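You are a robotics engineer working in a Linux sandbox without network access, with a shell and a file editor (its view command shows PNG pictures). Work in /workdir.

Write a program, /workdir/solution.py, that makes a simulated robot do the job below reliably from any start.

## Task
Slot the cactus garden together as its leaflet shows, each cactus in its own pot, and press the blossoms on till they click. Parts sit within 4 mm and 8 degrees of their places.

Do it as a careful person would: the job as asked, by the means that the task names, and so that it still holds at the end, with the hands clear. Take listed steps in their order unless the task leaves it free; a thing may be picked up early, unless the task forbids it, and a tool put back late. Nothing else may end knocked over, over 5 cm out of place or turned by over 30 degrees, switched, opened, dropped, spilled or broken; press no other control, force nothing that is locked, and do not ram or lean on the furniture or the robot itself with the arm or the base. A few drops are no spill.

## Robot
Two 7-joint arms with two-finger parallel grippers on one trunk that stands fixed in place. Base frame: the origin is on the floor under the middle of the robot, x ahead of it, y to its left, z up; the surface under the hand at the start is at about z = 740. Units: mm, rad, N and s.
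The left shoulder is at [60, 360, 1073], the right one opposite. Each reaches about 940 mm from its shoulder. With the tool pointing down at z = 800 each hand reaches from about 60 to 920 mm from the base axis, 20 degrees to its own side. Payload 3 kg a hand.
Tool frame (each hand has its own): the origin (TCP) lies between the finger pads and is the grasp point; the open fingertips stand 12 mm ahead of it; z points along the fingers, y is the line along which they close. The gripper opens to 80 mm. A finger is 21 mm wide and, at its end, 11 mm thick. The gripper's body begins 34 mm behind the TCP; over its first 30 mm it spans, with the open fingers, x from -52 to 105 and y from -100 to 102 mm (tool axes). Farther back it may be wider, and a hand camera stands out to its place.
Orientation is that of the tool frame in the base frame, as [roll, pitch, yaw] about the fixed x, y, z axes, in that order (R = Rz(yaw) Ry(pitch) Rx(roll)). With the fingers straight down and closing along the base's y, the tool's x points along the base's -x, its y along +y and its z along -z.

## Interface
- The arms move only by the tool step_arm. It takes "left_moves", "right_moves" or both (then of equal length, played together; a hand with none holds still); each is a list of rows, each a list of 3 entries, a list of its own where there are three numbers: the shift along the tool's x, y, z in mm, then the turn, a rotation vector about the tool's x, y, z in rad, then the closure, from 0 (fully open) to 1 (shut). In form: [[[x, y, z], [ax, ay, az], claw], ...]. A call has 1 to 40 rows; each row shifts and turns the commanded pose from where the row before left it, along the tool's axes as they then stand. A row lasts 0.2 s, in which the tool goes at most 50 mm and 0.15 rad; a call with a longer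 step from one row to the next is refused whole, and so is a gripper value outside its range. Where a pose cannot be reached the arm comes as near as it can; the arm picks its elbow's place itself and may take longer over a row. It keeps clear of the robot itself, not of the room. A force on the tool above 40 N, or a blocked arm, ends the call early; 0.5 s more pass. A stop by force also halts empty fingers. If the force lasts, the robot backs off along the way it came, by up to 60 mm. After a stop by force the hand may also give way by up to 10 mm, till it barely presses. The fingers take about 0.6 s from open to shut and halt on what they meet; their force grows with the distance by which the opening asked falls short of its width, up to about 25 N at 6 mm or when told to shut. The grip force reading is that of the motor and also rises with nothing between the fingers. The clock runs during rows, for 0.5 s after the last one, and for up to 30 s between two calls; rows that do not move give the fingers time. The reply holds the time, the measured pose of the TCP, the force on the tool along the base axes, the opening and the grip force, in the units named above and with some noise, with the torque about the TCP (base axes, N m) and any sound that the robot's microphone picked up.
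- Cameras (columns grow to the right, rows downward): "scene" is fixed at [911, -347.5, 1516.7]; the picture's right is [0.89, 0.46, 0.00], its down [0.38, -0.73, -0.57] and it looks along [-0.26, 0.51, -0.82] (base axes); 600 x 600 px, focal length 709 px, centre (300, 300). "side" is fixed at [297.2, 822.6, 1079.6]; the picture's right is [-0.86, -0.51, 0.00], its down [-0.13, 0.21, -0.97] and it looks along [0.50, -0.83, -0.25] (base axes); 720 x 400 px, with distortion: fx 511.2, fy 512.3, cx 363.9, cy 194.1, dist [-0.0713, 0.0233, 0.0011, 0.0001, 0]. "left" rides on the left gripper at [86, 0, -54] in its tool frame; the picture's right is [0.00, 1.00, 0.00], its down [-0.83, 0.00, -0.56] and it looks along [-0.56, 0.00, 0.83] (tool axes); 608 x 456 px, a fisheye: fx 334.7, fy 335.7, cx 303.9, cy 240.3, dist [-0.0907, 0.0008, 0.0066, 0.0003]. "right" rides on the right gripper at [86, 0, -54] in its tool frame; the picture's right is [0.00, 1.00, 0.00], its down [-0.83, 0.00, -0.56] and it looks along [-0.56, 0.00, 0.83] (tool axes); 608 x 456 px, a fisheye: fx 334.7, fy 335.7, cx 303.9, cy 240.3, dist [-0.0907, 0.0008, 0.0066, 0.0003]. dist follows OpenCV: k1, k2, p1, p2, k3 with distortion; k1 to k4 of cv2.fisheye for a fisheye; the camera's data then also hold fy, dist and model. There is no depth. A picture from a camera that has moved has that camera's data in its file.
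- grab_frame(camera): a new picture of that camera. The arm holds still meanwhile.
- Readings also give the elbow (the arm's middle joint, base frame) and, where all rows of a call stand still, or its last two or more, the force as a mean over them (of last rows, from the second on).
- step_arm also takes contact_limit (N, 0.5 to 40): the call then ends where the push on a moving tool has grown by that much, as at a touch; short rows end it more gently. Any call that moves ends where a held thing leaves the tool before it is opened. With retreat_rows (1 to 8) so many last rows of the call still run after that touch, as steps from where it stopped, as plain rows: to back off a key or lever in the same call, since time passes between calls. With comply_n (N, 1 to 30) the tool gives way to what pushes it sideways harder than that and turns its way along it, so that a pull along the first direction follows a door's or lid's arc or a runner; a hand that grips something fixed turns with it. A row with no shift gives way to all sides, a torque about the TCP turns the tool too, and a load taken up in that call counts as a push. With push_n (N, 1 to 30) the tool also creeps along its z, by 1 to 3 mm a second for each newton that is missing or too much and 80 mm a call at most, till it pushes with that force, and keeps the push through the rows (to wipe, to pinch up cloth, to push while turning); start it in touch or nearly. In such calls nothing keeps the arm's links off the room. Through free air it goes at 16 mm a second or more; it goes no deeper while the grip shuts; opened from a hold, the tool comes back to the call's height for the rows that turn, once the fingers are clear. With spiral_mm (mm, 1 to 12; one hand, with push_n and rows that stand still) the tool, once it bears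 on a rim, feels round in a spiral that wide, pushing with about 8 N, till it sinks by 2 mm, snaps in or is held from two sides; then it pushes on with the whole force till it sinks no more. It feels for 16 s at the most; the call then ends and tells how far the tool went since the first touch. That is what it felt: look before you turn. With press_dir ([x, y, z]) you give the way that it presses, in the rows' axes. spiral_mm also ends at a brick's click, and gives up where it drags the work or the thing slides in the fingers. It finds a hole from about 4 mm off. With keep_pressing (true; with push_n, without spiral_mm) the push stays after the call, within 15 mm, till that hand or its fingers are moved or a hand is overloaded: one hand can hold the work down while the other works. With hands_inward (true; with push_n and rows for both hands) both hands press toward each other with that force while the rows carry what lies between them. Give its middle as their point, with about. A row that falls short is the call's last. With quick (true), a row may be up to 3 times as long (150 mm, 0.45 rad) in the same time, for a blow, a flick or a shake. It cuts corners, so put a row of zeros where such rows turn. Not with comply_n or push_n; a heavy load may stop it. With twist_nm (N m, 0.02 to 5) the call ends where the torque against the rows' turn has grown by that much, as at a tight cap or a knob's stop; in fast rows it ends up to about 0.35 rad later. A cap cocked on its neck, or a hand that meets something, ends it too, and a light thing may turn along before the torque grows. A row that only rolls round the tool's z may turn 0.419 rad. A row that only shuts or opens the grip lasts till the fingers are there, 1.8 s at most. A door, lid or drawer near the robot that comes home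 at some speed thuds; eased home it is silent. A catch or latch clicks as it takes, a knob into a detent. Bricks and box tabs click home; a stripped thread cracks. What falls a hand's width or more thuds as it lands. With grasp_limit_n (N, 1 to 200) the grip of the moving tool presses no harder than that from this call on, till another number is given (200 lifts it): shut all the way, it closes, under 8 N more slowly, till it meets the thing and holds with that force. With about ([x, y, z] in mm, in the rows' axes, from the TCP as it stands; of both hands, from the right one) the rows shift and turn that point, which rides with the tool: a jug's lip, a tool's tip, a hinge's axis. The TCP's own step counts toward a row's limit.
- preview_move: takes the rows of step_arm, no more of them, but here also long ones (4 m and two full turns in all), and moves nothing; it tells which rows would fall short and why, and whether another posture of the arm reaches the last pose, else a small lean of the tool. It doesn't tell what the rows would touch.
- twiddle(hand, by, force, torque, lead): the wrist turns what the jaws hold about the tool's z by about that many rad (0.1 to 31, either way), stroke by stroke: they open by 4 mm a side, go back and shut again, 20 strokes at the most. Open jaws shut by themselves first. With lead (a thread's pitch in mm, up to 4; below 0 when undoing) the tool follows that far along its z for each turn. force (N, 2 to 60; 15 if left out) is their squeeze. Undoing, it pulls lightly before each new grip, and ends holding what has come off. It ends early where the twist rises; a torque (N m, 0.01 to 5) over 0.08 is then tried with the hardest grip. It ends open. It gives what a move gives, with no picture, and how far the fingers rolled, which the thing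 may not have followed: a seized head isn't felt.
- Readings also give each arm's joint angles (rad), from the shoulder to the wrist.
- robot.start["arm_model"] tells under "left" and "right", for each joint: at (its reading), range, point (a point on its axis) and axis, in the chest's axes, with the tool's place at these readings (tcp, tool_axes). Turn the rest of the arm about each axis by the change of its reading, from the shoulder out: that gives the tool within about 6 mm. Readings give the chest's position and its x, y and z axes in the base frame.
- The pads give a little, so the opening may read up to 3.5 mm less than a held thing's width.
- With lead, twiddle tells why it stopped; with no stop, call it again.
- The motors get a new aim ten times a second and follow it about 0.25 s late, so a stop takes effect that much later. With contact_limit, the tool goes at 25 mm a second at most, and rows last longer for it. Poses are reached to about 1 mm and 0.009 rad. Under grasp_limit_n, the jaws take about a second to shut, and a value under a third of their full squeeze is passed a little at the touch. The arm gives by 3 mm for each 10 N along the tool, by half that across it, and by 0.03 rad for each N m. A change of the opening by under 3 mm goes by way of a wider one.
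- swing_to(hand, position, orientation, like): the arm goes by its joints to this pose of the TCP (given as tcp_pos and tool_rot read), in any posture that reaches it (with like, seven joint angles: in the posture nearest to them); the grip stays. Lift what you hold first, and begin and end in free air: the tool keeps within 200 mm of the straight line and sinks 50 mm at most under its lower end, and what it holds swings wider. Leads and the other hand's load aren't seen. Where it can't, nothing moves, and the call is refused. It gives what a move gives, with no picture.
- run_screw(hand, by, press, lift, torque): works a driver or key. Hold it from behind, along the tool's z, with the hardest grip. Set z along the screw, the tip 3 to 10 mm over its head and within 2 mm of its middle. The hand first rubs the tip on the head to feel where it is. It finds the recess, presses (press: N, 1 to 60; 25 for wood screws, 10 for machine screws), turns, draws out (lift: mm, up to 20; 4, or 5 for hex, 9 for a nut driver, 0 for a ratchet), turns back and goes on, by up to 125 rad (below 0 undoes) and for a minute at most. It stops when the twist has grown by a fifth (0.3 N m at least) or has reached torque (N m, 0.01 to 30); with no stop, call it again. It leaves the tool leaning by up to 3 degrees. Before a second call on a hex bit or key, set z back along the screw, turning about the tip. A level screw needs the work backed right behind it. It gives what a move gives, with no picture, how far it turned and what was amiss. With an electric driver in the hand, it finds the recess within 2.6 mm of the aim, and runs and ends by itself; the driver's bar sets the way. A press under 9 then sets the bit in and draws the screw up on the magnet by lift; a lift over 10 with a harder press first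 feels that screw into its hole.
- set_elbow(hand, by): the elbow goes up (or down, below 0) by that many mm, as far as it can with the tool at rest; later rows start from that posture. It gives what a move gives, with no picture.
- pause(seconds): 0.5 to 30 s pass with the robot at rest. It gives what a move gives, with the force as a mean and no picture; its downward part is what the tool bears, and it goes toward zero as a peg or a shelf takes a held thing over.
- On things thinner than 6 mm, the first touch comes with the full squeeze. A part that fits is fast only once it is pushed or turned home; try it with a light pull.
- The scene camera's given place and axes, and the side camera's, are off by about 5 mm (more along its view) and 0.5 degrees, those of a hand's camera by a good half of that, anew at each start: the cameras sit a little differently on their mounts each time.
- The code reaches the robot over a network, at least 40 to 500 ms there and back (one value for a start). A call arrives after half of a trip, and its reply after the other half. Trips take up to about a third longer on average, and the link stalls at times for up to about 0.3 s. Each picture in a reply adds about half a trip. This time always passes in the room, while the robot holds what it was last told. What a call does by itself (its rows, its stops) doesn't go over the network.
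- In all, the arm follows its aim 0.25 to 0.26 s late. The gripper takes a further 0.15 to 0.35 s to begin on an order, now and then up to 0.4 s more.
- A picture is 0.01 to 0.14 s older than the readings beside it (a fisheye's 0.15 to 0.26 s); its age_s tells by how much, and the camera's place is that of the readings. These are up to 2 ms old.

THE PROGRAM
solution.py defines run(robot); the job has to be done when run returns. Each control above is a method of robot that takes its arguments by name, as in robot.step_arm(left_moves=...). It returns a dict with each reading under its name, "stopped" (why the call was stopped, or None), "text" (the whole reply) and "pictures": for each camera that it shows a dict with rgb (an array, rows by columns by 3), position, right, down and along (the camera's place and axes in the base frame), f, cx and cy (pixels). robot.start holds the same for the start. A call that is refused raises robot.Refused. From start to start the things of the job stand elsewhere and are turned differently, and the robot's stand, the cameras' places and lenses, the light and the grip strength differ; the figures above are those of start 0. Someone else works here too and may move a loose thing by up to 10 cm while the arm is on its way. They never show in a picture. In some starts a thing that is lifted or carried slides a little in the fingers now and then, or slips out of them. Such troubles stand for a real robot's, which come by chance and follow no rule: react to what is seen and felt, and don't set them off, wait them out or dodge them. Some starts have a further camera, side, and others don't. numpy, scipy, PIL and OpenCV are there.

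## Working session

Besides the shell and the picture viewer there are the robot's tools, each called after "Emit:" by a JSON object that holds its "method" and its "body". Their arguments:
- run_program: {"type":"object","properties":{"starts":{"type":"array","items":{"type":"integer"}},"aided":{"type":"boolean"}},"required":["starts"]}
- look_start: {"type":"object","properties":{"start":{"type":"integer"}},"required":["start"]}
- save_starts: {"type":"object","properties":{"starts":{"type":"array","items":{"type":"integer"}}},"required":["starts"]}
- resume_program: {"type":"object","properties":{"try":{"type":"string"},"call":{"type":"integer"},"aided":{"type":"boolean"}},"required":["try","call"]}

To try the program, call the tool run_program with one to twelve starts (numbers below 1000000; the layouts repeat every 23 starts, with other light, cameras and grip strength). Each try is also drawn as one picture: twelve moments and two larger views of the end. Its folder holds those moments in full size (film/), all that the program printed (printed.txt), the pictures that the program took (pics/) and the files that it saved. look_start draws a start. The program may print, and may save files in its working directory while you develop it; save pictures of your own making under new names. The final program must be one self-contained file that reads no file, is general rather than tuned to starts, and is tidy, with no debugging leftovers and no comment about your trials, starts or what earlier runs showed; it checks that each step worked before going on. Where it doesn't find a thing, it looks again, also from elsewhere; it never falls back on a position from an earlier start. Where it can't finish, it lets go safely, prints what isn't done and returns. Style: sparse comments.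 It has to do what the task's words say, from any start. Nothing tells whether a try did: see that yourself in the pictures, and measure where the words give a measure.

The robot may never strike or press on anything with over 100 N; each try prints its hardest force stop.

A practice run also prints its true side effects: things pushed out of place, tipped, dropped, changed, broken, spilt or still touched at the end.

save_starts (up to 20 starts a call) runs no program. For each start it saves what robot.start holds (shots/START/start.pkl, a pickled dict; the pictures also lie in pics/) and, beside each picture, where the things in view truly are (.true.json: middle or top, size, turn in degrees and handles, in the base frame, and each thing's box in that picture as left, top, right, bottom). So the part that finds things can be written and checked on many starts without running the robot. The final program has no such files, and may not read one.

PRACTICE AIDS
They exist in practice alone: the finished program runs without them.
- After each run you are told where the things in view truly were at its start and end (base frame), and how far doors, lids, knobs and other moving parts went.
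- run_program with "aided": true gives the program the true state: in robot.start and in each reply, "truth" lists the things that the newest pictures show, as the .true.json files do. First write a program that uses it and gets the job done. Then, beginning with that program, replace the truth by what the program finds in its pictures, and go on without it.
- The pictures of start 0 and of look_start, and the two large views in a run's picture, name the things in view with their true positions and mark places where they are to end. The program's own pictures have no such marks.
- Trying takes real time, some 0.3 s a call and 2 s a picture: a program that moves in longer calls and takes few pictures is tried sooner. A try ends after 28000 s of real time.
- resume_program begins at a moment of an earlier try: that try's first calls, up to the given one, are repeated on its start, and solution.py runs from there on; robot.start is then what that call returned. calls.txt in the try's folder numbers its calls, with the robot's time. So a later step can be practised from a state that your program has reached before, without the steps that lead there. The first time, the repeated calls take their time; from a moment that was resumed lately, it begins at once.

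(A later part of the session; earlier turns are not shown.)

```bash
cd /workdir; cat src/h_work.py
```

```text
# ---------------------------------------------------------------- handling the parts

FLAT_HELD = np.r_[2, 0.3, 2, np.radians([0.7, 2.5, 0.7])]
BULK_HELD = np.r_[2, 0.8, 2, np.radians([1.5, 2.5, 1.5])]
SLID = np.r_[5, 0.5, 5, np.radians([1.5, 8, 1.5])]
NUDGED = np.r_[6, 6, 0.5, np.radians([0.3, 0.3, 4])]
ASKEW = np.r_[3, 3, 4, np.radians([5, 6, 4])]
BORNE_OUT = 0.2


class Builder(Survey):
    def viewpoints(self, arm, groups, poses, axis):
        """Hand poses whose camera sees each group of points, clear of the other hand's poses; the best first."""
        other, space, boxes = self.other(arm), self.space(), arm.boxes
        spheres = np.vstack([other.spheres()] + [other.spheres(T) for T in poses if other.slack(T)])
        centre, points = np.mean([g.mean(0) for g in groups], 0), np.vstack(groups)
        rated = []
        for azimuth, elevation, distance in lattice(range(0, 360, 20), (20, 30, 42, 58), (170, 215, 270, 340)):
            T = self.view(arm, centre, azimuth, elevation, distance)
            if arm.slack(T) < 10:
                continue
            own = arm.spheres(T)
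            if apart(own, spheres) > 25 and self.wall_room(own) > 30 and space.hand_room(T, arm.width) > 20:
                camera = T @ arm.mount.pose
                seen = ~hidden(camera[:3, 3], points, [(other.pose, other.boxes), (T, boxes)], self.scene)
                shares = [s.mean() for s in np.split(seen, np.cumsum([len(g) for g in groups])[:-1])]
                along = 0.4 + 0.6 * abs(camera[:3, 2] @ axis)
                rated.append((np.prod(shares) ** (1 / len(shares)) * along / distance, T))
        return [T for _, T in sorted(rated, key=lambda r: -r[0])]

    def watch(self, arm, things, place, axis, poses=()):
        """Brings the arm's camera to where it sees the things near that place, if it can along the axis."""
        groups = []
        for thing in things:
            points = act(thing.pose, thing.shape.edges[:, :3])
            distance = np.linalg.norm(points - place, axis=1)
            near = points[distance < max(45, np.sort(distance)[20])]
            groups.append(near[::len(near) // 40 + 1])
        return any(self.travel(arm, T) for T in self.viewpoints(arm, groups, list(poses), axis)[:24:2])

    def track(self, pictures, *things):
        """Updates the things, and what they stand on, from pictures taken near them."""
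        for thing in things:
            if thing.carrier in self.arms:
                line_up(pictures, [thing], self.scene, thing.carrier.slip, SLID)
                continue
            family = ancestors(thing)
            line_up(pictures, family, self.scene, family[-1].link, NUDGED)
            for member in family[-2::-1]:
                line_up(pictures, [member], self.scene, member.link, ASKEW if member is thing else member.link.sigma)
        everything = list(dict.fromkeys(t for thing in things for t in ancestors(thing)))
        self.fit(pictures, everything)
        for thing in everything:
            if not thing.carrier:
                thing.link.set(thing.link.pose)
        keep(self, pictures)

    def confirm(self, pictures, *things):
        """Tracks the things; raises Trouble, after a search, if one of them isn't where it was thought to be."""
        family = [t for thing in things for t in ancestors(thing)]
        before = [(t.link.pose, t.link.mean) for t in family]
        self.track(pictures, *things)
        shares = [agreement(pictures, [thing], self.scene) for thing in things]
        log("  agree", np.array(shares))
        for thing, share in zip(things, shares):
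            if share < BORNE_OUT:
                for t, (pose, mean) in zip(family, before):
                    t.link.pose, t.link.mean = pose, mean
                if thing.carrier in self.arms:
                    raise Trouble("the %s is not as it was in the hand" % thing.name)
                self.look_for(thing)
                raise Trouble("the %s was not where it had been" % thing.name)

    def look_for(self, thing):
        """Searches round its last place for the thing, and first for what it stood on."""
        pictures = self.overview(thing.pose[:3, 3])
        for member in ancestors(thing)[::-1]:
            before, carrier = member.pose, member.carrier
            line_up(pictures, [member], self.scene, member.link, NUDGED)
            log("  look for", member.name, agreement(pictures, [member], self.scene))
            if agreement(pictures, [member], self.scene) > 0.3:
                continue
            member.put(before, carrier=carrier)
            turns = (0, 90) if member.name.endswith("pot") else (0, 30) if member.name.startswith("blossom") else (0,)
            heights = {0, round(before[2, 3] - self.table)} if carrier else {0}
            if not any(self.find(pictures, member, before, (140, 140), shift(z=z), turns=turns) for z in heights):
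                keep(self, pictures)
                raise Lost("the %s is not to be found" % member.name)
            flipped = abs(heading(inv(before) @ member.pose)) > 90
            member.put(member.pose @ turn("z", 180 * flipped), AT_REST)
            log("  found", member.name, between(before, member.pose) * DEG)
        self.track(pictures, thing)

    def pick(self, plan):
        arm, part = plan.arm, plan.job.part
        T, before = part.pose @ plan.grasp, part.pose
        self.park(self.other(arm), [T, raised(T, 100), plan.target])
        arm.grip(80)
        pictures = [self.picture(arm)] if self.watch(arm, [part], T[:3, 3], T[:3, 1]) else []
        if pictures:
            self.confirm(pictures, part)
        arm.grip(min(plan.width + SPARE, 80))
        if not self.travel(arm, raised(part.pose @ plan.grasp, 55)):
            arm.shunned.append(part.pose @ plan.grasp)
            raise Trouble("no way to the " + part.name)
        latest = self.picture(arm)
        self.confirm([latest], part)
        self.track(pictures + [latest], part)
        log(" pick", between(before, part.pose) * DEG, [agreement([p], [part], self.scene).round(2).item() for p in pictures + [latest]])
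        T = part.pose @ plan.grasp
        if not (arm.move(raised(T, 30), 15) and arm.move(T, 5, contact_limit=6)):
            log(" short by", (arm.reading - T)[:3, 3], sound(arm))
            arm.shunned.append(T)
            if gap(T, arm.reading)[0] > 2:
                raise Trouble("the fingers met something at the " + part.name)
            T = raised(T, 3)
        arm.run([T] * 2)
        arm.grip(0)
        log(" width", arm.width, plan.width, arm.force)
        least = POT[0] if part.name.endswith("pot") else plan.width
        if not least - 3.7 < arm.width < plan.width + 2.5:
            arm.grip(min(plan.width + SPARE, 80))
            arm.shunned.append(T)
            raise Trouble("missed the " + part.name)
        arm.held, arm.slip = part, Link(np.eye(4), BULK_HELD if part.shape.mask is None else FLAT_HELD)
        part.put(part.pose, carrier=arm)
        if not arm.move(shift(*part.pose[:3, 2] * 25) @ arm.pose, 5, contact_limit=10):
            raise Trouble("the %s did not come free" % part.name)
        arm.move(raised(arm.pose, 25), 20)
        if part.name.endswith("pot"):
            places, before = [part.pose @ turn("z", a) for a in range(-48, 49, 12)], part.pose
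            results = self.try_places([self.picture(arm)], part, places, np.r_[5, 5, 2, np.radians([2, 2, 6])])
            part.put(results[0][1], carrier=arm)
            log(" in hand", arm.width, between(before, part.pose) * DEG, np.array([r[0] for r in results[:5]]))

    def aim(self, plan, height, lead=None):
        """The hand's pose that holds the part so high over its seat."""
        job, attitude = plan.job, plan.ending if lead is None else lead
        return job.host.pose @ plan.seat @ shift(z=height) @ attitude @ inv(job.part.pose) @ plan.arm.pose

    def place(self, plan):
        job, arm, observer = plan.job, plan.arm, self.other(plan.arm)
        entry = job.depth - plan.ending[2, 3] * (plan.ending[2, 2] == 1)
        if not self.travel(arm, self.aim(plan, entry + 20)):
            self.park(observer, [plan.target])
            if not self.travel(arm, self.aim(plan, entry + 20)):
                arm.shunned.append(plan.target)
                raise Trouble("no way to the place of the " + job.part.name)
        place = act(job.host.pose @ plan.seat, job.depth * Z)
        poses = [raised(arm.pose, h) for h in (60, -entry / 2, -entry - 20)]
        watching = self.watch(observer, [job.part, job.host], place, arm.pose[:3, 1], poses)
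        for height in (entry + 5, entry + 3):
            pictures = [self.picture(a) for a in [arm] + [observer] * watching]
            self.confirm(pictures, job.part, job.host)
            log(" slip", between(np.eye(4), arm.slip.pose) * DEG, "off", between(job.host.pose @ plan.seat, job.part.pose) * DEG, watching)
            if not arm.move(self.aim(plan, height, job.lead), 10):
                raise Trouble("the %s hand can't line up the %s" % (arm.side, job.part.name))
        mark(self, "hover " + job.part.name, plan)
        if not arm.reaches(self.aim(plan, 0)):
            log(" observer away")
            self.park(observer, [plan.target])
        if not self.insert(plan):
            arm.shunned.append(plan.target)
            arm.move(self.aim(plan, entry + 10, job.lead), 10)
            raise Trouble("the %s won't go in" % job.part.name)
        self.release(plan)

    def insert(self, plan):
        """Lowers the part; where it meets an edge on the way, it tries a little to each side."""
        job, arm = plan.job, plan.arm
        axes, start, arm.clicked = (job.host.pose @ plan.seat)[:3, :3], arm.pose, False
        ends = [self.aim(plan, 1, job.lead)] * (job.lead is not None) + [self.aim(plan, -3)]
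        for offset in job.offsets if job.depth else job.offsets[:1]:
            sunk = max(0, (start - arm.pose)[:3, 3] @ axes[:, 2] - 2.5)
            above = shift(*axes @ (offset - sunk * Z)) @ start
            way = [shift(*axes[:, 2] * 2.5) @ arm.pose, above, above] if offset.any() else [start]
            for T in ends:
                way += straight(way[-1], shift(*axes @ offset) @ T, 1.2 if job.depth < 30 else 2.5, 0.004)
            arm.run(way, contact_limit=4)
            self.check_hold(arm)
            left = (arm.reading - ends[-1])[:3, 3] @ axes[:, 2] - 3
            log(" insert", offset[:2], left, bool(arm.reply["stopped"]), sound(arm))
            if job.clicks and not arm.clicked and left < PEG - 2:
                arm.move(shift(*axes @ (offset - 4 * Z)) @ ends[-1], 1.2, contact_limit=14)
                log(" press", (arm.reading - ends[-1])[:3, 3] @ axes[:, 2] - 3, sound(arm))
            if arm.clicked if job.clicks else left < 2.5:
                return True
        return False

    def release(self, plan):
        job, arm = plan.job, plan.arm
        arm.held = None
        arm.grip(release_opening(plan))
        job.part.put(job.host.pose @ plan.seat, PLAY if job.depth else AT_REST, job.host)
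        arm.move(raised(arm.pose, 50), 10)
        pictures = [self.picture(a) for a in self.arms]
        self.confirm(pictures, job.part)
        log(" placed", between(job.host.pose @ plan.seat, job.part.pose) * DEG)

    def check_hold(self, arm):
        """Raises Trouble if the hand has lost its part."""
        if arm.held and arm.width < 2:
            part, arm.held = arm.held, None
            part.put(part.pose)
            mark(self, "dropped " + part.name)
            keep(self, self.overview(part.pose[:3, 3] * (1, 1, 0) + self.table * Z))
            raise Lost("the %s has slipped out of the hand" % part.name)

    def recover(self):
        """After a mishap: the hands rise clear of the things."""
        for arm in self.arms:
            if arm.held:
                arm.grip(0)
            if self.space().hand_room(arm.pose, arm.width) < 15:
                arm.move(raised(arm.pose, 50), 10, contact_limit=15)
            self.check_hold(arm)

    def seated(self, job):
        part = job.part
        if part.carrier is not job.host:
            return False
        middle = shift(z=part.shape.height / 2)
        gaps = [gap(job.seat @ turn("z", angle) @ middle, part.link.pose @ middle) for angle in job.turns]
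        return any(mm < 3.2 and degrees < 6.5 for mm, degrees in gaps)

    def attempt(self, job, later=None):
        """Carries the part one stage on. With later, only a stop on the way is made, if one is needed."""
        plan = Planner(self, job, later).plan()
        log(job.part.name, describe(plan, self))
        if later and job.part.carrier not in self.arms and (not plan or plan.job is job):
            return True
        if plan and job.part.carrier not in self.arms:
            self.pick(plan)
            plan = Planner(self, job, later).plan()
            log("  then", describe(plan, self))
        if not plan:
            raise Lost("there's no room for the hand to handle the " + job.part.name)
        self.place(plan)
        return bool(later) or self.seated(job)

    def install(self, job, later=None):
        for _ in range(7):
            try:
                if self.attempt(job, later and later()):
                    return
            except Lost:
                raise
            except Trouble as trouble:
                print("Trying again:", trouble); log("TROUBLE", trouble)
                mark(self, "trouble")
                self.recover()
        raise Lost("too many tries with the " + job.part.name)

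    def build(self):
        steps = leaflet_steps(self.things)
        fence = steps[0][0]

        def fenced():
            moved = Thing("fence", fence.part.shape, fence.host.pose @ fence.seat)
            return [moved] + [t for t in self.scene if t is not fence.part and t.carrier is not fence.host]

        for job in steps[1]:
            self.install(job, fenced)
        for jobs in steps:
            for job in easiest_order(self, jobs):
                self.install(job)
                compare(self, self.robot.truth, [job.part.name, 'base'])
                mark(self, job.part.name + ' done')
        for arm in self.arms:
            self.park(arm)
```

```bash
cd /workdir; cat src/g_jobs.py
```

```text
# ---------------------------------------------------------------- the leaflet's steps

ACROSS = np.outer([0, 0.6, -0.6, 1.2, -1.2, 0.3, -0.3, 0.9, -0.9, 1.7, -1.7], X)
AROUND = 1.3 * np.array([(0, 0, 0), (1, 0, 0), (-1, 0, 0), (0, 1, 0), (0, -1, 0),
                         (1, 1, 0), (-1, -1, 0), (1, -1, 0), (-1, 1, 0)])
TILTS = (0, 8, -8, 15, -15, 22, -22, 30, -30)
SLOT_DEPTH, POCKET_DEPTH, POT_DEPTH, PEG = 10.0, 6.0, 26.0, 8.0
SEATED = ((np.eye(4), 0),)


class Job:
    """One part to be put in one place.

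    seat: its pose on the host when done, but for the turns that leave it alike; depth: how far it slides in;
    grasps: hand poses on the part, each with the width between the pads and a cost;
    endings: poses on the seat at which it may be let go, each with a cost;
    stops: jobs that set the part down on the way, for a better grasp."""

    def __init__(self, part, host, seat, depth, grasps, turns=(0, 180), endings=SEATED):
        self.part, self.host, self.seat, self.depth = part, host, seat, depth
        self.grasps, self.turns, self.endings = grasps, turns, endings
        self.stops, self.lead, self.clicks = [], None, False
        self.offsets = ACROSS if part.shape.mask is not None else AROUND


def grasps_on(part, height, width, yaws, tilts, cost=0.0):
    grasps = [(shift(z=height) @ turn("z", yaw) @ turn("y", tilt) @ DOWN, width, cost + abs(tilt) / 10)
              for yaw in yaws for tilt in tilts]
    return [g for g in grasps if distance_to_boxes(act(inv(g[0]), part.shape.hull), BODY) > 3]


def pot_grasps(yaws):
    """A pot may be gripped askew, near one end or just by its rim, if there's no room for better."""
    rim, grasps = border(octagon(*POT), 1), []
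    for yaw, aside in lattice(yaws, (0, 9, -9)):
        skew, frame = abs((yaw + 45) % 90 - 45), turn("z", yaw) @ shift(aside)
        span = act(inv(frame), rim)
        span = span[np.abs(span[:, 0]) < 11, 1]
        frame = frame @ shift(y=(span.max() + span.min()) / 2)
        for tilt, low in lattice(TILTS + (38, -38, 45, -45), (4, -1)) if skew < 23 or not aside else ():
            cost = abs(tilt) / 10 + abs(aside) / 3 + min(skew, 20) / 6 + 3 * (low < 0)
            grasps.append((frame @ shift(z=POT[2] - low) @ turn("y", tilt) @ DOWN, np.ptp(span), cost))
    return grasps


def pot_touches():
    """Poses of the shut hand that press on the middle of a pot with an edge of the fingertips."""
    touches = []
    for yaw, tilt, roll in lattice(range(0, 360, 15), (0, 15, -15, 30, -30), (15, -15, 25, -25)):
        T = turn("z", yaw) @ turn("y", tilt) @ turn("x", roll) @ DOWN
        tips = act(T, lattice((-9, 9), (-9, 9), [12]))
        lowest = tips[tips[:, 2] < tips[:, 2].min() + 0.5].mean(0)
        touches.append((shift(*POT[2] * Z - lowest) @ T, 0, abs(tilt) / 15 + abs(roll) / 20))
    return touches


def fence_job(things):
    part, seat = things["fence"], shift(SLOT_OFFSET, 0, BOARD[2] - SLOT_DEPTH)
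    job = Job(part, things["base"], seat, SLOT_DEPTH, grasps_on(part, 43, PLY, (90, -90), TILTS))
    job.lead = shift(y=-98) @ turn("x", 2) @ shift(y=98)
    return job


def pot_job(things, colour):
    seat, foot = shift(0, POCKETS[colour], BOARD[2] - POCKET_DEPTH), POT_FOOT[1] / 2
    endings = SEATED + tuple((shift(y=side * foot) @ turn("x", -side * roll) @ shift(y=-side * foot), 2 + roll / 3)
                             for roll in (5, 9, 13) for side in (1, -1))
    job = Job(things[colour + " pot"], things["base"], seat, POCKET_DEPTH, pot_grasps((0, 180)), endings=endings)
    places = [np.sign(POCKETS[colour]) * y for y in (68, 82)] if POCKETS[colour] else (0, 14, -14)
    spots = [shift(-36, y, BOARD[2]) @ turn("z", a) for y in places for a in (0, 15, -15, 30, -30, 50, -50, 90)]
    grasps = pot_grasps(np.arange(0, 360, 7.5))
    job.stops = [Job(job.part, job.host, spot, 0, grasps) for spot in spots + [shift(94)]]
    return job


def broad_job(things, cactus):
    part = things["broad " + cactus]
    grasps = [g for below, cost in ((16, 0), (9, 1.5))
              for g in grasps_on(part, part.shape.height - below, PLY, (90, -90), TILTS, cost)]
    return Job(part, things[CACTI[cactus] + " pot"], shift(z=POT[2] - POT_DEPTH), POT_DEPTH, grasps)


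def pegged_job(things, cactus):
    part, broad = things["pegged " + cactus], things["broad " + cactus]
    grasps = grasps_on(part, part.shape.height - 9, PLY, (90, -90), TILTS)
    endings = [(shift(z=early), early / 10) for early in (12, 15, 18, 21)]
    return Job(part, broad, turn("z", 90), broad.shape.height, grasps, endings=endings)


def blossom_job(things, name, cactus):
    part, host = things[name], things["pegged " + cactus]
    grasps = grasps_on(part, 16, 22, range(30, 360, 60), TILTS) + grasps_on(part, 16, 25, range(0, 360, 60), TILTS, 2)
    job = Job(part, host, shift(z=host.shape.height - PEG) @ turn("z", 90), PEG, grasps, range(0, 360, 60))
    job.clicks = True
    return job


def sign_job(things):
    """With the cacti in place there's room only for a slanting hand that holds the sign by its ends."""
    grasps = [(shift(z=28) @ turn("y", side * tilt) @ turn("z", yaw) @ DOWN, 66, tilt / 20)
              for tilt in range(30, 66, 2) for side in (1, -1) for yaw in (0, 180)]
    return Job(things["sign"], things["base"], shift(-SLOT_OFFSET, 0, BOARD[2] - SLOT_DEPTH), SLOT_DEPTH, grasps)


def leaflet_steps(things):
    return [[fence_job(things)], [pot_job(things, colour) for colour in POCKETS],
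            [broad_job(things, cactus) for cactus in CACTI], [pegged_job(things, cactus) for cactus in CACTI],
            [blossom_job(things, "blossom %d" % i, cactus) for i, cactus in enumerate(CACTI)], [sign_job(things)]]


class Plan(collections.namedtuple("Plan", "cost job arm grasp width seat ending", defaults=(None, None))):
    @property
    def target(self):
        """The hand's pose as it lets go."""
        return self.job.host.pose @ self.seat @ self.ending @ self.grasp


SPARE, STOPPING, SLIDING = 10.0, 8.0, 4.0


def release_opening(plan):
    return min(80, plan.width + 8 + 1.3 * np.degrees(np.arccos(min(1, plan.ending[2, 2]))))


def rated(plans, rate, limit=np.inf, keep=1):
    """Adds rate(plan) to the plans' costs and returns the few cheapest."""
    best = []
    for plan in sorted(plans, key=lambda p: p.cost):
        if plan.cost >= limit:
            break
        plan = plan._replace(cost=plan.cost + rate(plan))
        if plan.cost < limit:
            best = sorted(best + [plan], key=lambda p: p.cost)[:keep]
            limit = best[-1].cost if len(best) == keep else limit
    return best


class Planner:
    """Chooses hand, grasp and way of letting go for one part.

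    later: the things as they will stand when the job's turn has come, if it hasn't yet."""

    def __init__(self, cell, job, later=None):
        self.cell, self.job, self.part, self.rooms = cell, job, job.part, {}
        self.now = cell.space(job.part)
        self.later = Space([t for t in later if t is not job.part], cell.table) if later else self.now
        arm = self.part.carrier
        self.held = [Plan(0, job, arm, inv(self.part.pose) @ arm.pose, arm.width + 1)] if arm in cell.arms else []

    def rating(self, space, arm, T, opening, rise):
        key = (space, T.round(2).tobytes(), opening)
        if key not in self.rooms:
            room = 12
            for h in (0, 15, 40):
                room = space.hand_room(raised(T, h), opening, room) if room > 0.5 else room
            self.rooms[key] = room
        room = self.rooms[key]
        slack = room > 0.5 and arm.slack(T) and min(arm.slack(T), arm.slack(raised(T, rise)))
        if not slack or self.cell.wall_room(arm.spheres(T)) < 15:
            return np.inf
        failures = sum(np.exp(-np.square(np.divide(gap(T, S), 12)).sum()) for S in arm.shunned)
        return 60 / room ** 2 + 8 / room + 20 / (min(slack, 25) + 3) - 1.75 + 8 * failures

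    def picking(self, space, start):
        return lambda plan: self.rating(space, plan.arm, start @ plan.grasp, plan.width + SPARE, 60)

    def placing(self, space):
        return lambda plan: self.rating(space, plan.arm, plan.target, release_opening(plan), plan.job.depth + 25)

    def holds(self, job):
        return [Plan(cost, job, arm, grasp, width) for arm in self.cell.arms for grasp, width, cost in job.grasps]

    def endings(self, job, holds, extra=0):
        ways = [(job.seat @ turn("z", angle), ending, cost) for angle in job.turns for ending, cost in job.endings]
        return [hold._replace(cost=hold.cost + cost + extra, job=job, seat=seat, ending=ending)
                for hold in holds for seat, ending, cost in ways]

    def vacant(self, job, room):
        """Whether a pot at the job's seat would keep that far from the other pots."""
        others = [t for t in self.cell.scene if t is not self.part and t.name.endswith("pot")]
        return Space(others, -np.inf).room(job.host.pose @ job.seat, self.part.shape.boxes) > room

    def direct(self):
        """The best plan that takes the part straight to its place, in a list that may be empty."""
        job = self.job
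        if job.stops and not self.vacant(job, 2) or self.held and self.later is not self.now:
            return []
        holds = self.held or rated(self.holds(job), self.picking(self.later, self.part.pose), keep=40)
        return rated(self.endings(job, holds), self.placing(self.later))

    def stops(self, holds, finals, limit, keep=1):
        """Plans for setting the pot down where it can be grasped anew for one of the finals."""
        job, options = self.job, []
        for stop in job.stops if holds else ():
            there = job.host.pose @ stop.seat
            onward = self.vacant(stop, 24) and rated(finals, self.picking(self.later, there), limit - STOPPING)
            options += self.endings(stop, holds, onward[0].cost + STOPPING) if onward else []
        return rated(options, self.placing(self.now), limit, keep)

    def free_places(self):
        """Poses to which the pot can be slid in a straight line, within the stretch of table that's in use."""
        start, boxes, back = self.part.pose, self.part.shape.boxes, inv(self.cell.wall)
        floor = Space([t for t in self.cell.scene if t is not self.part], -np.inf)
        used, room = act(back, np.vstack([floor.points, start[:3, 3]]))[:, :2], floor.room(start, boxes)
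        for angle in range(0, 360, 15):
            for far in range(5, 125, 5):
                there = shift(*turn("z", angle + heading(self.cell.wall))[:3, 0] * far) @ start
                place = (back @ there)[:2, 3]
                if (floor.room(there, boxes) < min(3, room + far / 20)
                        or (place < used.min(0)).any() or (place > np.minimum(used.max(0), (-100, np.inf))).any()):
                    break
                if far in (20, 35, 55, 80, 120):
                    yield there

    def slides(self, finals, limit):
        """The best plan for sliding the pot to where it's easier to grasp."""
        job, start, options = self.job, self.part.pose, []
        touches = rated(self.holds(Job(self.part, job.host, start, 0, pot_touches())), self.picking(self.now, start),
                        limit - SLIDING - finals[0].cost, 50)
        staged = touches and self.stops([h for h in self.holds(job.stops[0]) if h.cost < 6], finals, limit - SLIDING, 600)
        staged = list({(p.arm, id(p.grasp)): p for p in staged[::-1]}.values())
        for there in self.free_places() if touches else ():
            onward = rated(finals, self.picking(self.later, there), limit - SLIDING)
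            onward = rated(staged, self.picking(self.now, there), onward[0].cost if onward else limit - SLIDING) or onward
            slide = Job(self.part, job.host, inv(job.host.pose) @ there, 0, (), (0,))
            options += self.endings(slide, touches, onward[0].cost + SLIDING + gap(start, there)[0] / 100) if onward else []
        return rated(options, lambda plan: max(
            self.rating(self.now, plan.arm, T, 0, 50) for T in straight(start @ plan.grasp, plan.target, 25)), limit)

    def plan(self):
        """The direct plan or, where that's better, one that brings a pot to an easier place first; or None."""
        job, best = self.job, self.direct()
        finals = job.stops and rated(self.endings(job, self.holds(job)), self.placing(self.later), keep=60)
        if finals:
            limit = best[0].cost if best else np.inf
            holds = self.held or rated(self.holds(job.stops[0]), self.picking(self.now, self.part.pose),
                                       limit - STOPPING - finals[0].cost, 30)
            best = self.stops(holds, finals, limit) or best
            if not self.held:
                best = self.slides(finals, min(best[0].cost if best else np.inf, 90)) or best
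        return best[0] if best else None


def easiest_order(cell, jobs):
    """The order of one step's jobs in which the parts are least in each other's way."""
    costs = {}
    for order in itertools.permutations(jobs):
        homes = [(job.part, job.part.link, job.part.carrier) for job in jobs]
        for i, job in enumerate(order):
            key = (job, frozenset(order[:i]))
            if key not in costs:
                costs[key] = min([plan.cost for plan in Planner(cell, job).direct()] + [30])
            job.part.link, job.part.carrier = Link(job.seat, PLAY), job.host
        for part, link, carrier in homes:
            part.link, part.carrier = link, carrier
    return min(itertools.permutations(jobs),
               key=lambda order: sum(costs[job, frozenset(order[:i])] ** 2 for i, job in enumerate(order)))
```

```bash
cd /workdir; cat src/d_arm.py src/e_cell.py
```

```text
# ---------------------------------------------------------------- the arms

DOWN = turn("y", 180)
UPPER_ARM, FOREARM, HAND = np.array([(82.5, 0, 316), (-82.5, 0, 384), (-88, 0, 207)])


class Trouble(Exception):
    """Something went wrong that another attempt may mend."""


class Lost(Trouble):
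    """Something went wrong for good."""


def raised(T, by):
    return shift(z=by) @ T


def camera_pose(data):
    T = shift(*data["position"])
    T[:3, :3] = Rotation.from_matrix(np.column_stack([data["right"], data["down"], data["along"]])).as_matrix()
    return T


def distance_to_boxes(points, boxes):
    if not len(points):
        return 100.0
    points = np.ascontiguousarray(points.T)
    outside = np.maximum(boxes[:, 0, :, None] - points, points - boxes[:, 1, :, None])
    deepest = outside.max(1).min()
    return deepest if deepest < 0 else np.sqrt((np.maximum(outside, 0) ** 2).sum(1).min())


def straight(A, B, step, turn_step=0.13):
    """Poses along the straight way from A to B."""
    d = between(A, B)
    n = int(max(np.linalg.norm(d[:3]) / step, np.linalg.norm(d[3:]) / turn_step)) + 1
    return [A @ twist(d * (i + 1) / n) for i in range(n)]


def spin(axis, angles):
    """Rotation matrices about y (1) or z (2)."""
    R, i, j = np.zeros(np.shape(angles) + (3, 3)), (axis + 1) % 3, (axis + 2) % 3
    R[..., axis, axis], R[..., i, i], R[..., j, j] = 1, np.cos(angles), np.cos(angles)
    R[..., j, i], R[..., i, j] = np.sin(angles), -np.sin(angles)
    return R


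class Joints:
    """An arm's kinematics. Angles count as in the left arm; times mirror they are this arm's readings."""

    def __init__(self, start, side):
        model = start["arm_model"][side]
        self.root = shift(*start["chest position"])
        self.root[:3, :3] = np.transpose(start["chest axes"])
        self.root = self.root @ shift(*model["point"][0])
        self.mirror = np.ones(7) if side == "left" else np.array([-1, 1, -1, 1, -1, 1, -1])
        self.limits, self.known = np.sort(np.transpose(model["range"]) * self.mirror, 0), {}
        self.limits[0, 3] = 0.65  # the arm is nearly straight there

    def frames(self, q):
        """The elbow, the wrist and the tool's pose."""
        R = self.root[:3, :3] @ spin(2, -q[0]) @ spin(1, q[1]) @ spin(2, -q[2])
        elbow = self.root[:3, 3] + R @ UPPER_ARM
        R = R @ spin(1, q[3])
        wrist = elbow + R @ FOREARM
        R = R @ spin(2, -q[4]) @ spin(1, q[5])
        T = shift(*wrist + R @ HAND)
        T[:3, :3] = R @ spin(2, -q[6])
        return elbow, wrist, T

    def margin(self, q):
        return np.degrees(np.minimum(q - self.limits[0], self.limits[1] - q).min(-1))

    def solutions(self, T):
        """Joint angles that give the pose, for many angles of the last joint."""
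        q7 = np.tile(np.linspace(*self.limits[:, 6], 200), 2)
        R = T[:3, :3] @ spin(2, q7)
        reach = T[:3, 3] @ R - HAND
        a, b = np.linalg.norm(UPPER_ARM), np.linalg.norm(FOREARM)
        with np.errstate(invalid="ignore"):
            q4 = np.arccos(((reach ** 2).sum(1) - a * a - b * b) / (2 * a * b)) + np.arccos(UPPER_ARM @ FOREARM / a / b)
            span = UPPER_ARM @ spin(1, q4) + FOREARM
            q5 = np.arcsin(reach[:, 1] / span[:, 0])
        q5[200:] = np.copysign(np.pi, q5[200:]) - q5[200:]
        q6 = np.arctan2(span[:, 0] * np.cos(q5), span[:, 2]) - np.arctan2(reach[:, 0], reach[:, 2])
        R = R @ spin(1, -q6) @ spin(2, q5) @ spin(1, -q4)
        side = -np.sign(R[:, 2, 0])
        q1, q3 = -np.arctan2(side * R[:, 1, 2], side * R[:, 0, 2]), np.arctan(R[:, 2, 1] / R[:, 2, 0])
        return np.c_[q1, side * np.arccos(R[:, 2, 2].clip(-1, 1)), q3, q4, q5, q6, q7]

    def posture(self, T):
        """The angles for the pose with the elbow high and the joints far from their stops, or None."""
        key = T.round(2).tobytes()
            q = self.solutions(inv(self.root) @ T)
            q = q[(self.margin(q) > 2) & (np.abs(q[:, 2]) < 1.2)]
            cost = q[:, 2] ** 2 + (q[:, 4] / 2) ** 2 + 10 / np.minimum(self.margin(q), 30)
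            self.known[key] = q[cost.argmin()] if len(q) else None

    def spheres(self, q):
        """Centres and radii that enclose the arm from the elbow on."""
        elbow, wrist, T = self.frames(q)
        hand = np.array([(0, y, -85, 58) for y in (-60, -20, 20, 60)] + [(0, 80, -55, 42), (0, -80, -55, 42)] + [
            (90, 0, -66, 32), (0, 45, -12, 30), (0, -45, -12, 30), (0, 0, -135, 62), (0, 0, -210, 75)])
        return np.vstack([np.c_[act(T, hand[:, :3]), hand[:, 3]], np.c_[np.linspace(wrist, elbow, 7), np.full(7, 75)]])


class Arm:
    def __init__(self, robot, side):
        self.robot, self.side, self.sign = robot, side, 1 if side == "left" else -1
        self.reply, self.joints = robot.start, Joints(robot.start, side)
        self.shoulder = self.joints.root[:3, 3]
        self.opening, self.held, self.slip = self.width, None, Link(np.eye(4), spread(1, 1))
        self.clicked, self.shunned = False, []
        self.arrive(self.reading)
        first = robot.start["pictures"][side]
        self.mount = Link(inv(self.pose) @ camera_pose(first), spread(3, 0.5))
        self.white = white_point(first["rgb"])

    @property
    def pose(self):
        return self.link.pose

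    @property
    def chain(self):
        return [self.link, self.slip]

    @property
    def reading(self):
        T = shift(*self.reply[self.side + "_tcp_pos"])
        T[:3, :3] = Rotation.from_euler("xyz", self.reply[self.side + "_tool_rot"]).as_matrix()
        return T

    @property
    def angles(self):
        return self.joints.mirror * self.reply[self.side + "_joint angles"]

    @property
    def width(self):
        return self.reply[self.side + "_gripper_width"]

    @property
    def force(self):
        return np.array(self.reply[self.side + "_force"])

    @property
    def boxes(self):
        return hand_boxes(self.width)

    def arrive(self, pose):
        self.link = Link(pose, spread(0.5, 0.15))

    def slack(self, T):
        """Degrees left to the nearest stop of a joint, or 0 out of reach."""
        q = self.joints.posture(T)
        return 0 if q is None else self.joints.margin(q)

    def spheres(self, T=None):
        return self.joints.spheres(self.angles if T is None else self.joints.posture(T))

    def rows(self, poses):
        closure = float(np.clip(1 - self.opening / 80, 0, 1))
        steps = [between(A, B) for A, B in zip([self.pose] + poses, poses)]
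        return {self.side + "_moves": [[d[:3].tolist(), d[3:].tolist(), closure] for d in steps]}

    def reaches(self, target):
        return "fall short" not in self.robot.preview_move(**self.rows(straight(self.pose, target, 15)))["text"]

    def run(self, poses, **options):
        """Plays the poses as rows. Returns whether the hand got to the last one."""
        for first in range(0, len(poses), 40):
            batch, start = poses[first:first + 40], self.pose
            self.reply = self.robot.step_arm(**self.rows(batch), **options)
            self.clicked |= "snap" in self.reply["text"] or "click" in self.reply["text"]
            if self.reply["stopped"] or "out of reach" in self.reply["text"]:
                on_line = "on the row's line" in (self.reply["stopped"] or "")
                way = [T for A, B in zip([start] + batch, batch) for T in straight(A, B, 0.3)]
                nearest = min(way, key=lambda T: np.linalg.norm((T - self.reading)[:3, 3]))
                self.arrive(nearest if on_line else self.reading)
                return False
            self.settle(batch[-1], gap(start, batch[-1])[0])
        return True

    def settle(self, target, distance):
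        """After a short move the commanded pose is more exact than the reading."""
        off, angle = gap(target, self.reading)
        trust = 0.3 * min(1, distance / 80) if off < 4 and angle < 1.2 else 0.6
        self.arrive(target @ twist(trust * between(target, self.reading)))

    def move(self, target, step=30, **options):
        pause = [] if "contact_limit" in options else [target] * 2
        return self.run(straight(self.pose, target, step) + pause, **options)

    def swing(self, target):
        """Goes there by the joints. Returns False if the robot won't."""
        try:
            self.reply = self.robot.swing_to(
                hand=self.side, position=target[:3, 3].tolist(),
                orientation=Rotation.from_matrix(target[:3, :3]).as_euler("xyz").tolist(),
                like=(self.joints.posture(target) * self.joints.mirror).tolist())
        except self.robot.Refused as e:
            log("refused", str(e)[:60], self.side, target[:3, 3], self.pose[:3, 3], *DEBUG_APART(self, target))
            return False
        if self.reply["stopped"]:
            self.arrive(self.reading)
            raise Trouble("the %s hand was stopped on its way: %s" % (self.side, self.reply["stopped"]))
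        self.settle(target, 100)
        if np.abs(self.angles - self.joints.posture(target)).max() > 0.2 or gap(target, self.reading)[0] > 3.5: log("SWING", self.angles - self.joints.posture(target), gap(target, self.reading))
        return True

    def grip(self, opening, **options):
        self.opening = opening
        self.run([self.pose], **options)


# ---------------------------------------------------------------- the workplace

TABLE = 740.0
STANDING = np.r_[6, 6, 0.4, np.radians([0.3, 0.3, 6])]
LEANING = np.r_[6, 6, 0.6, np.radians([0.5, 3, 6])]
AT_REST = np.r_[2.5, 2.5, 0.4, np.radians([0.2, 0.2, 2])]
PLAY = np.r_[0.8, 0.8, 0.3, np.radians([0.5, 1.5, 1.5])]
BLOCKS = {"pegged rack": (170, 116, 22), "broad rack": (210, 80, 22), "fence block": (36, 230, 16)}
RACKS = {"fence": "fence block", "broad": "broad rack", "sign": "broad rack", "pegged": "pegged rack", "blossom": "pegged rack"}
CACTI = {"round": "blue", "tall": "orange", "paddle": "cream"}


class Space:
    """Distances from the things on the table."""

    def __init__(self, things, table):
        self.points, self.table, self.cells = np.vstack([act(t.pose, t.shape.hull) for t in things]), table, {}

    def room(self, T, boxes, most=30):
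        low, high = boxes[:, 0].min(0) - most, boxes[:, 1].max(0) + most
        lowest = (boxes * T[2, :3]).min(1).sum(1).min() + T[2, 3]
        reach = T[:2, 3] + (np.sort(np.stack([low, high], -1) * T[:2, :3, None]).sum(1)).T
        key = (*np.floor(reach[0] / 40), *np.ceil(reach[1] / 40), np.floor((lowest - most) / 10))
        if key not in self.cells:
            inside = (self.points > np.r_[key[:2], key[4] / 4] * 40) & (self.points < np.r_[key[2:4], np.inf] * 40)
            self.cells[key] = self.points[inside.all(1)].T.copy()
        local = T[:3, :3].T @ (self.cells[key] - T[:3, 3:])
        near = local[:, ((local > low[:, None]) & (local < high[:, None])).all(0)]
        return min(distance_to_boxes(near.T, boxes), lowest - self.table, most)

    def hand_room(self, T, opening, most=30):
        return self.room(T, CORES, self.room(T, hand_boxes(opening), most) + BULGE) - BULGE


def apart(a, b):
    return (np.linalg.norm(a[:, None, :3] - b[:, :3], axis=2) - a[:, None, 3] - b[:, 3]).min()


class Cell:
    """Both arms and what is known of the things round them."""

    def __init__(self, robot):
        self.robot = robot
        self.arms = [Arm(robot, "left"), Arm(robot, "right")]
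        self.things, self.table, self.wall = {}, TABLE, shift(2000)

    @property
    def scene(self):
        return list(self.things.values())

    def other(self, arm):
        return self.arms[arm is self.arms[0]]

    def space(self, *without):
        return Space([t for t in self.scene if t not in without and t.carrier not in self.arms], self.table)

    def wall_room(self, spheres):
        """An arm's distance from the wall and, for its wrist and forearm, from the leaflets."""
        wrist = spheres[spheres[:, 3] > 70, :3]
        sheets = [distance_to_boxes(act(inv(t.pose), wrist), t.shape.boxes) - 55 for t in self.scene if t.name == "leaflet"]
        return min(sheets + [-(act(inv(self.wall), spheres[:, :3])[:, 0] + spheres[:, 3]).max()])

    def rests(self, arm, poses=()):
        """Places for the idle hand before its own shoulder; first those clear of the other hand at the poses."""
        other = self.other(arm)
        spheres = np.vstack([other.spheres()] + [other.spheres(T) for T in poses if other.slack(T)])
        places = [shift(*arm.shoulder) @ turn("z", angle * arm.sign) @ shift(out, 0, up) @ DOWN
                  for out, up in ((370, -60), (290, -120)) for angle in (10, 0, -10, -20, -30, -40, -50)]
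        places = [T for T in places if arm.slack(T)]
        return sorted(places, key=lambda T: -min(apart(arm.spheres(T), spheres), 1.5 * self.wall_room(arm.spheres(T)), 90))

    def picture(self, arm, data=None):
        data = data or self.robot.grab_frame(camera=arm.side)["pictures"][arm.side]
        return Picture(data, [arm.link, arm.mount], arm.white, [(a.pose, a.boxes) for a in self.arms])

    def view(self, arm, target, azimuth, elevation, distance):
        """The hand's pose whose camera looks at the target from that direction."""
        camera = (shift(*target) @ turn("z", azimuth) @ turn("y", 90 + elevation) @ turn("z", 90)
                  @ shift(z=-distance))
        return camera @ inv(arm.mount.pose)

    def routes(self, arm, goal):
        """Yields lists of poses that lead to the goal clear of the things and the other arm, low ones first."""
        space, spheres = self.space(), self.other(arm).spheres()
        start, joints, checked = arm.pose, arm.joints, {}
        grip = inv(start) @ arm.held.pose if arm.held else None
        error = start - joints.frames(arm.angles)[2]

        def margins(q, T):
            room, own = space.hand_room(T, arm.width), joints.spheres(q)
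            if arm.held:
                room = min(room, space.room(T @ grip, arm.held.shape.boxes))
                load = act(T @ grip, arm.held.shape.hull[::10])
                own = np.vstack([own, np.c_[load, np.zeros(len(load))]])
            return np.array([room, apart(own, spheres), self.wall_room(own)])

        def clear(A, B):
            a, b = arm.angles if A is start else joints.posture(A), joints.posture(B)
            if a is None or b is None:
                return False
            n = int(gap(A, B)[0] / 10 + np.abs(b - a).max() / 0.06) + 1
            for f in np.random.default_rng(0).permutation(n) / n + 1 / n:
                q = a + f * (b - a)
                T = joints.frames(q)[2] + (A is start) * (1 - f) * error
                eased = [least + 0.15 * np.linalg.norm(T[:2, 3] - place) for place, least in tight]
                if (T[2, 3] < min(A[2, 3], B[2, 3]) - 40 or np.linalg.norm((T - A - f * (B - A))[:3, 3]) > 170
                        or (margins(q, T) < np.min(eased + [(15, 20, 30)], 0)).any()):
                    return False
            return True

        if not arm.slack(goal):
            return
        tight = [(T[:2, 3], margins(q, T) - 2) for q, T in ((arm.angles, start), (joints.posture(goal), goal))]
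        options, rest = [[]], self.rests(arm)[0]
        for pull, height in itertools.product((0, 80, 180), range(820, 1120, 20)):
            if height > min(start[2, 3], goal[2, 3]) + 10:
                ends = [shift(*unit((arm.shoulder - T[:3, 3]) * (1, 1, 0)) * pull) @ raised(T, max(0, height - T[2, 3]))
                        for T in (start, goal)]
                options += [ends[1:], ends[:1], ends] + [[ends[0], rest, ends[1]]] * (height > 1040)
        for option in options:
            way = [start] + [T for T in option if min(gap(T, start)[0], gap(T, goal)[0]) > 5] + [goal]
            keys = [np.r_[A, B].tobytes() for A, B in zip(way, way[1:])]
            if all(checked[k] if k in checked else checked.setdefault(k, clear(A, B))
                   for k, A, B in zip(keys, way, way[1:])):
                yield way[1:]

    def travel(self, arm, goal):
        for skip in (0, 4, 12):
            way = next(itertools.islice(self.routes(arm, goal), skip, None), None)
            if way is None:
                break
            if all(arm.swing(T) for T in way):
                return True
        return False

    def park(self, arm, poses=()):
        if not any(gap(arm.pose, T)[0] < 20 or self.travel(arm, T) for T in self.rests(arm, poses)[:5]):
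            raise Trouble("the %s hand finds no way out" % arm.side)

    def look(self, arm, target, azimuth, elevation, distance):
        """A picture from about that direction, in a list that is empty if the arm can't get there."""
        T = self.view(arm, target, azimuth, elevation, distance)
        for _ in range(20):
            if arm.slack(T) < 8:
                T = shift(*unit((arm.shoulder - T[:3, 3]) * (1, 1, 0)) * 12) @ T
        T = raised(T, max(0, self.table + 175 - T[2, 3]))
        usable = arm.slack(T) >= 8 and min(self.space().hand_room(T, arm.width), self.wall_room(arm.spheres(T))) > 25
        return [self.picture(arm)] if usable and self.travel(arm, T) else []

    def overview(self, place):
        """Pictures from a few sides, by the hands that are free."""
        pictures = []
        for arm in sorted(self.arms, key=lambda a: np.linalg.norm(a.shoulder - place)):
            if not arm.held and len(pictures) < 3:
                self.park(self.other(arm), [shift(*place + 150 * Z) @ DOWN])
                for azimuth, elevation in ((-60, 55), (0, 70), (45, 50)):
                    pictures += self.look(arm, place, heading(self.things["base"].pose) + azimuth * arm.sign, elevation, 320)
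        return pictures

    def fit(self, pictures, things, mounts=False):
        links = [t.carrier.slip if t.carrier in self.arms else t.link for t in things]
        hands = [p.chain[0] for p in pictures] + [t.carrier.link for t in things if t.carrier in self.arms]
        extra = list(dict.fromkeys(hands)) + [a.mount for a in self.arms if mounts]
        return refine(pictures, things, self.scene, links + extra)[:len(things)]

    def try_places(self, pictures, thing, places, sigma):
        """Fits the thing from each of the places; returns (quality, pose), the best first."""
        results = []
        others = [t for t in self.scene if t is not thing]
        for pose in places:
            thing.put(pose, sigma)
            if np.ptp(thing.shape.hull, axis=0).max() > 150:
                align(pictures, [thing], others + [thing], thing.link, sigma * (1.5, 1.5, 0.5, 0.1, 0.1, 0.4), 30)
            align(pictures, [thing], others + [thing], thing.link, sigma * 0.5)
            refine(pictures, [thing], others + [thing], [thing.link], (3, 2))
            colour = colour_match(pictures, thing.shape, thing.pose[None])[0]
            results.append((np.sqrt(max(colour, 0) * agreement(pictures, [thing], others + [thing])), thing.pose))
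        return sorted(results, key=lambda r: -r[0])

    def find(self, pictures, thing, centre, extent, rest, sigma=STANDING, least=0.25, turns=(0,)):
        """Searches the pictures for the thing round the centre and enters it where it's found."""
        centre = shift(*centre[:2, 3], self.table) @ turn("z", heading(centre))
        others = [t for t in self.scene if thing not in ancestors(t)]
        hits = search(pictures, thing.shape, centre, extent, rest, others)
        least_score = max(0.1, 0.6 * hits[0][1])
        places = [T @ turn("z", a) for T, score in hits for a in turns if score > least_score]
        before, carrier, spread_before = thing.pose, thing.carrier, thing.link.sigma
        results = [r for r in self.try_places(pictures, thing, places, sigma) if not taken(others, thing.shape, r[1][None])]
        found = bool(results) and results[0][0] > least
        if not found or results[0][0] < 0.4: log("find", thing.name, [round(float(r[0]), 2) for r in results], results[0][1][:3, 3] if results else None)
        if found:
            thing.put(results[0][1])
            self.things[thing.name] = thing
        else:
            thing.put(before, spread_before, carrier)
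        return found
```

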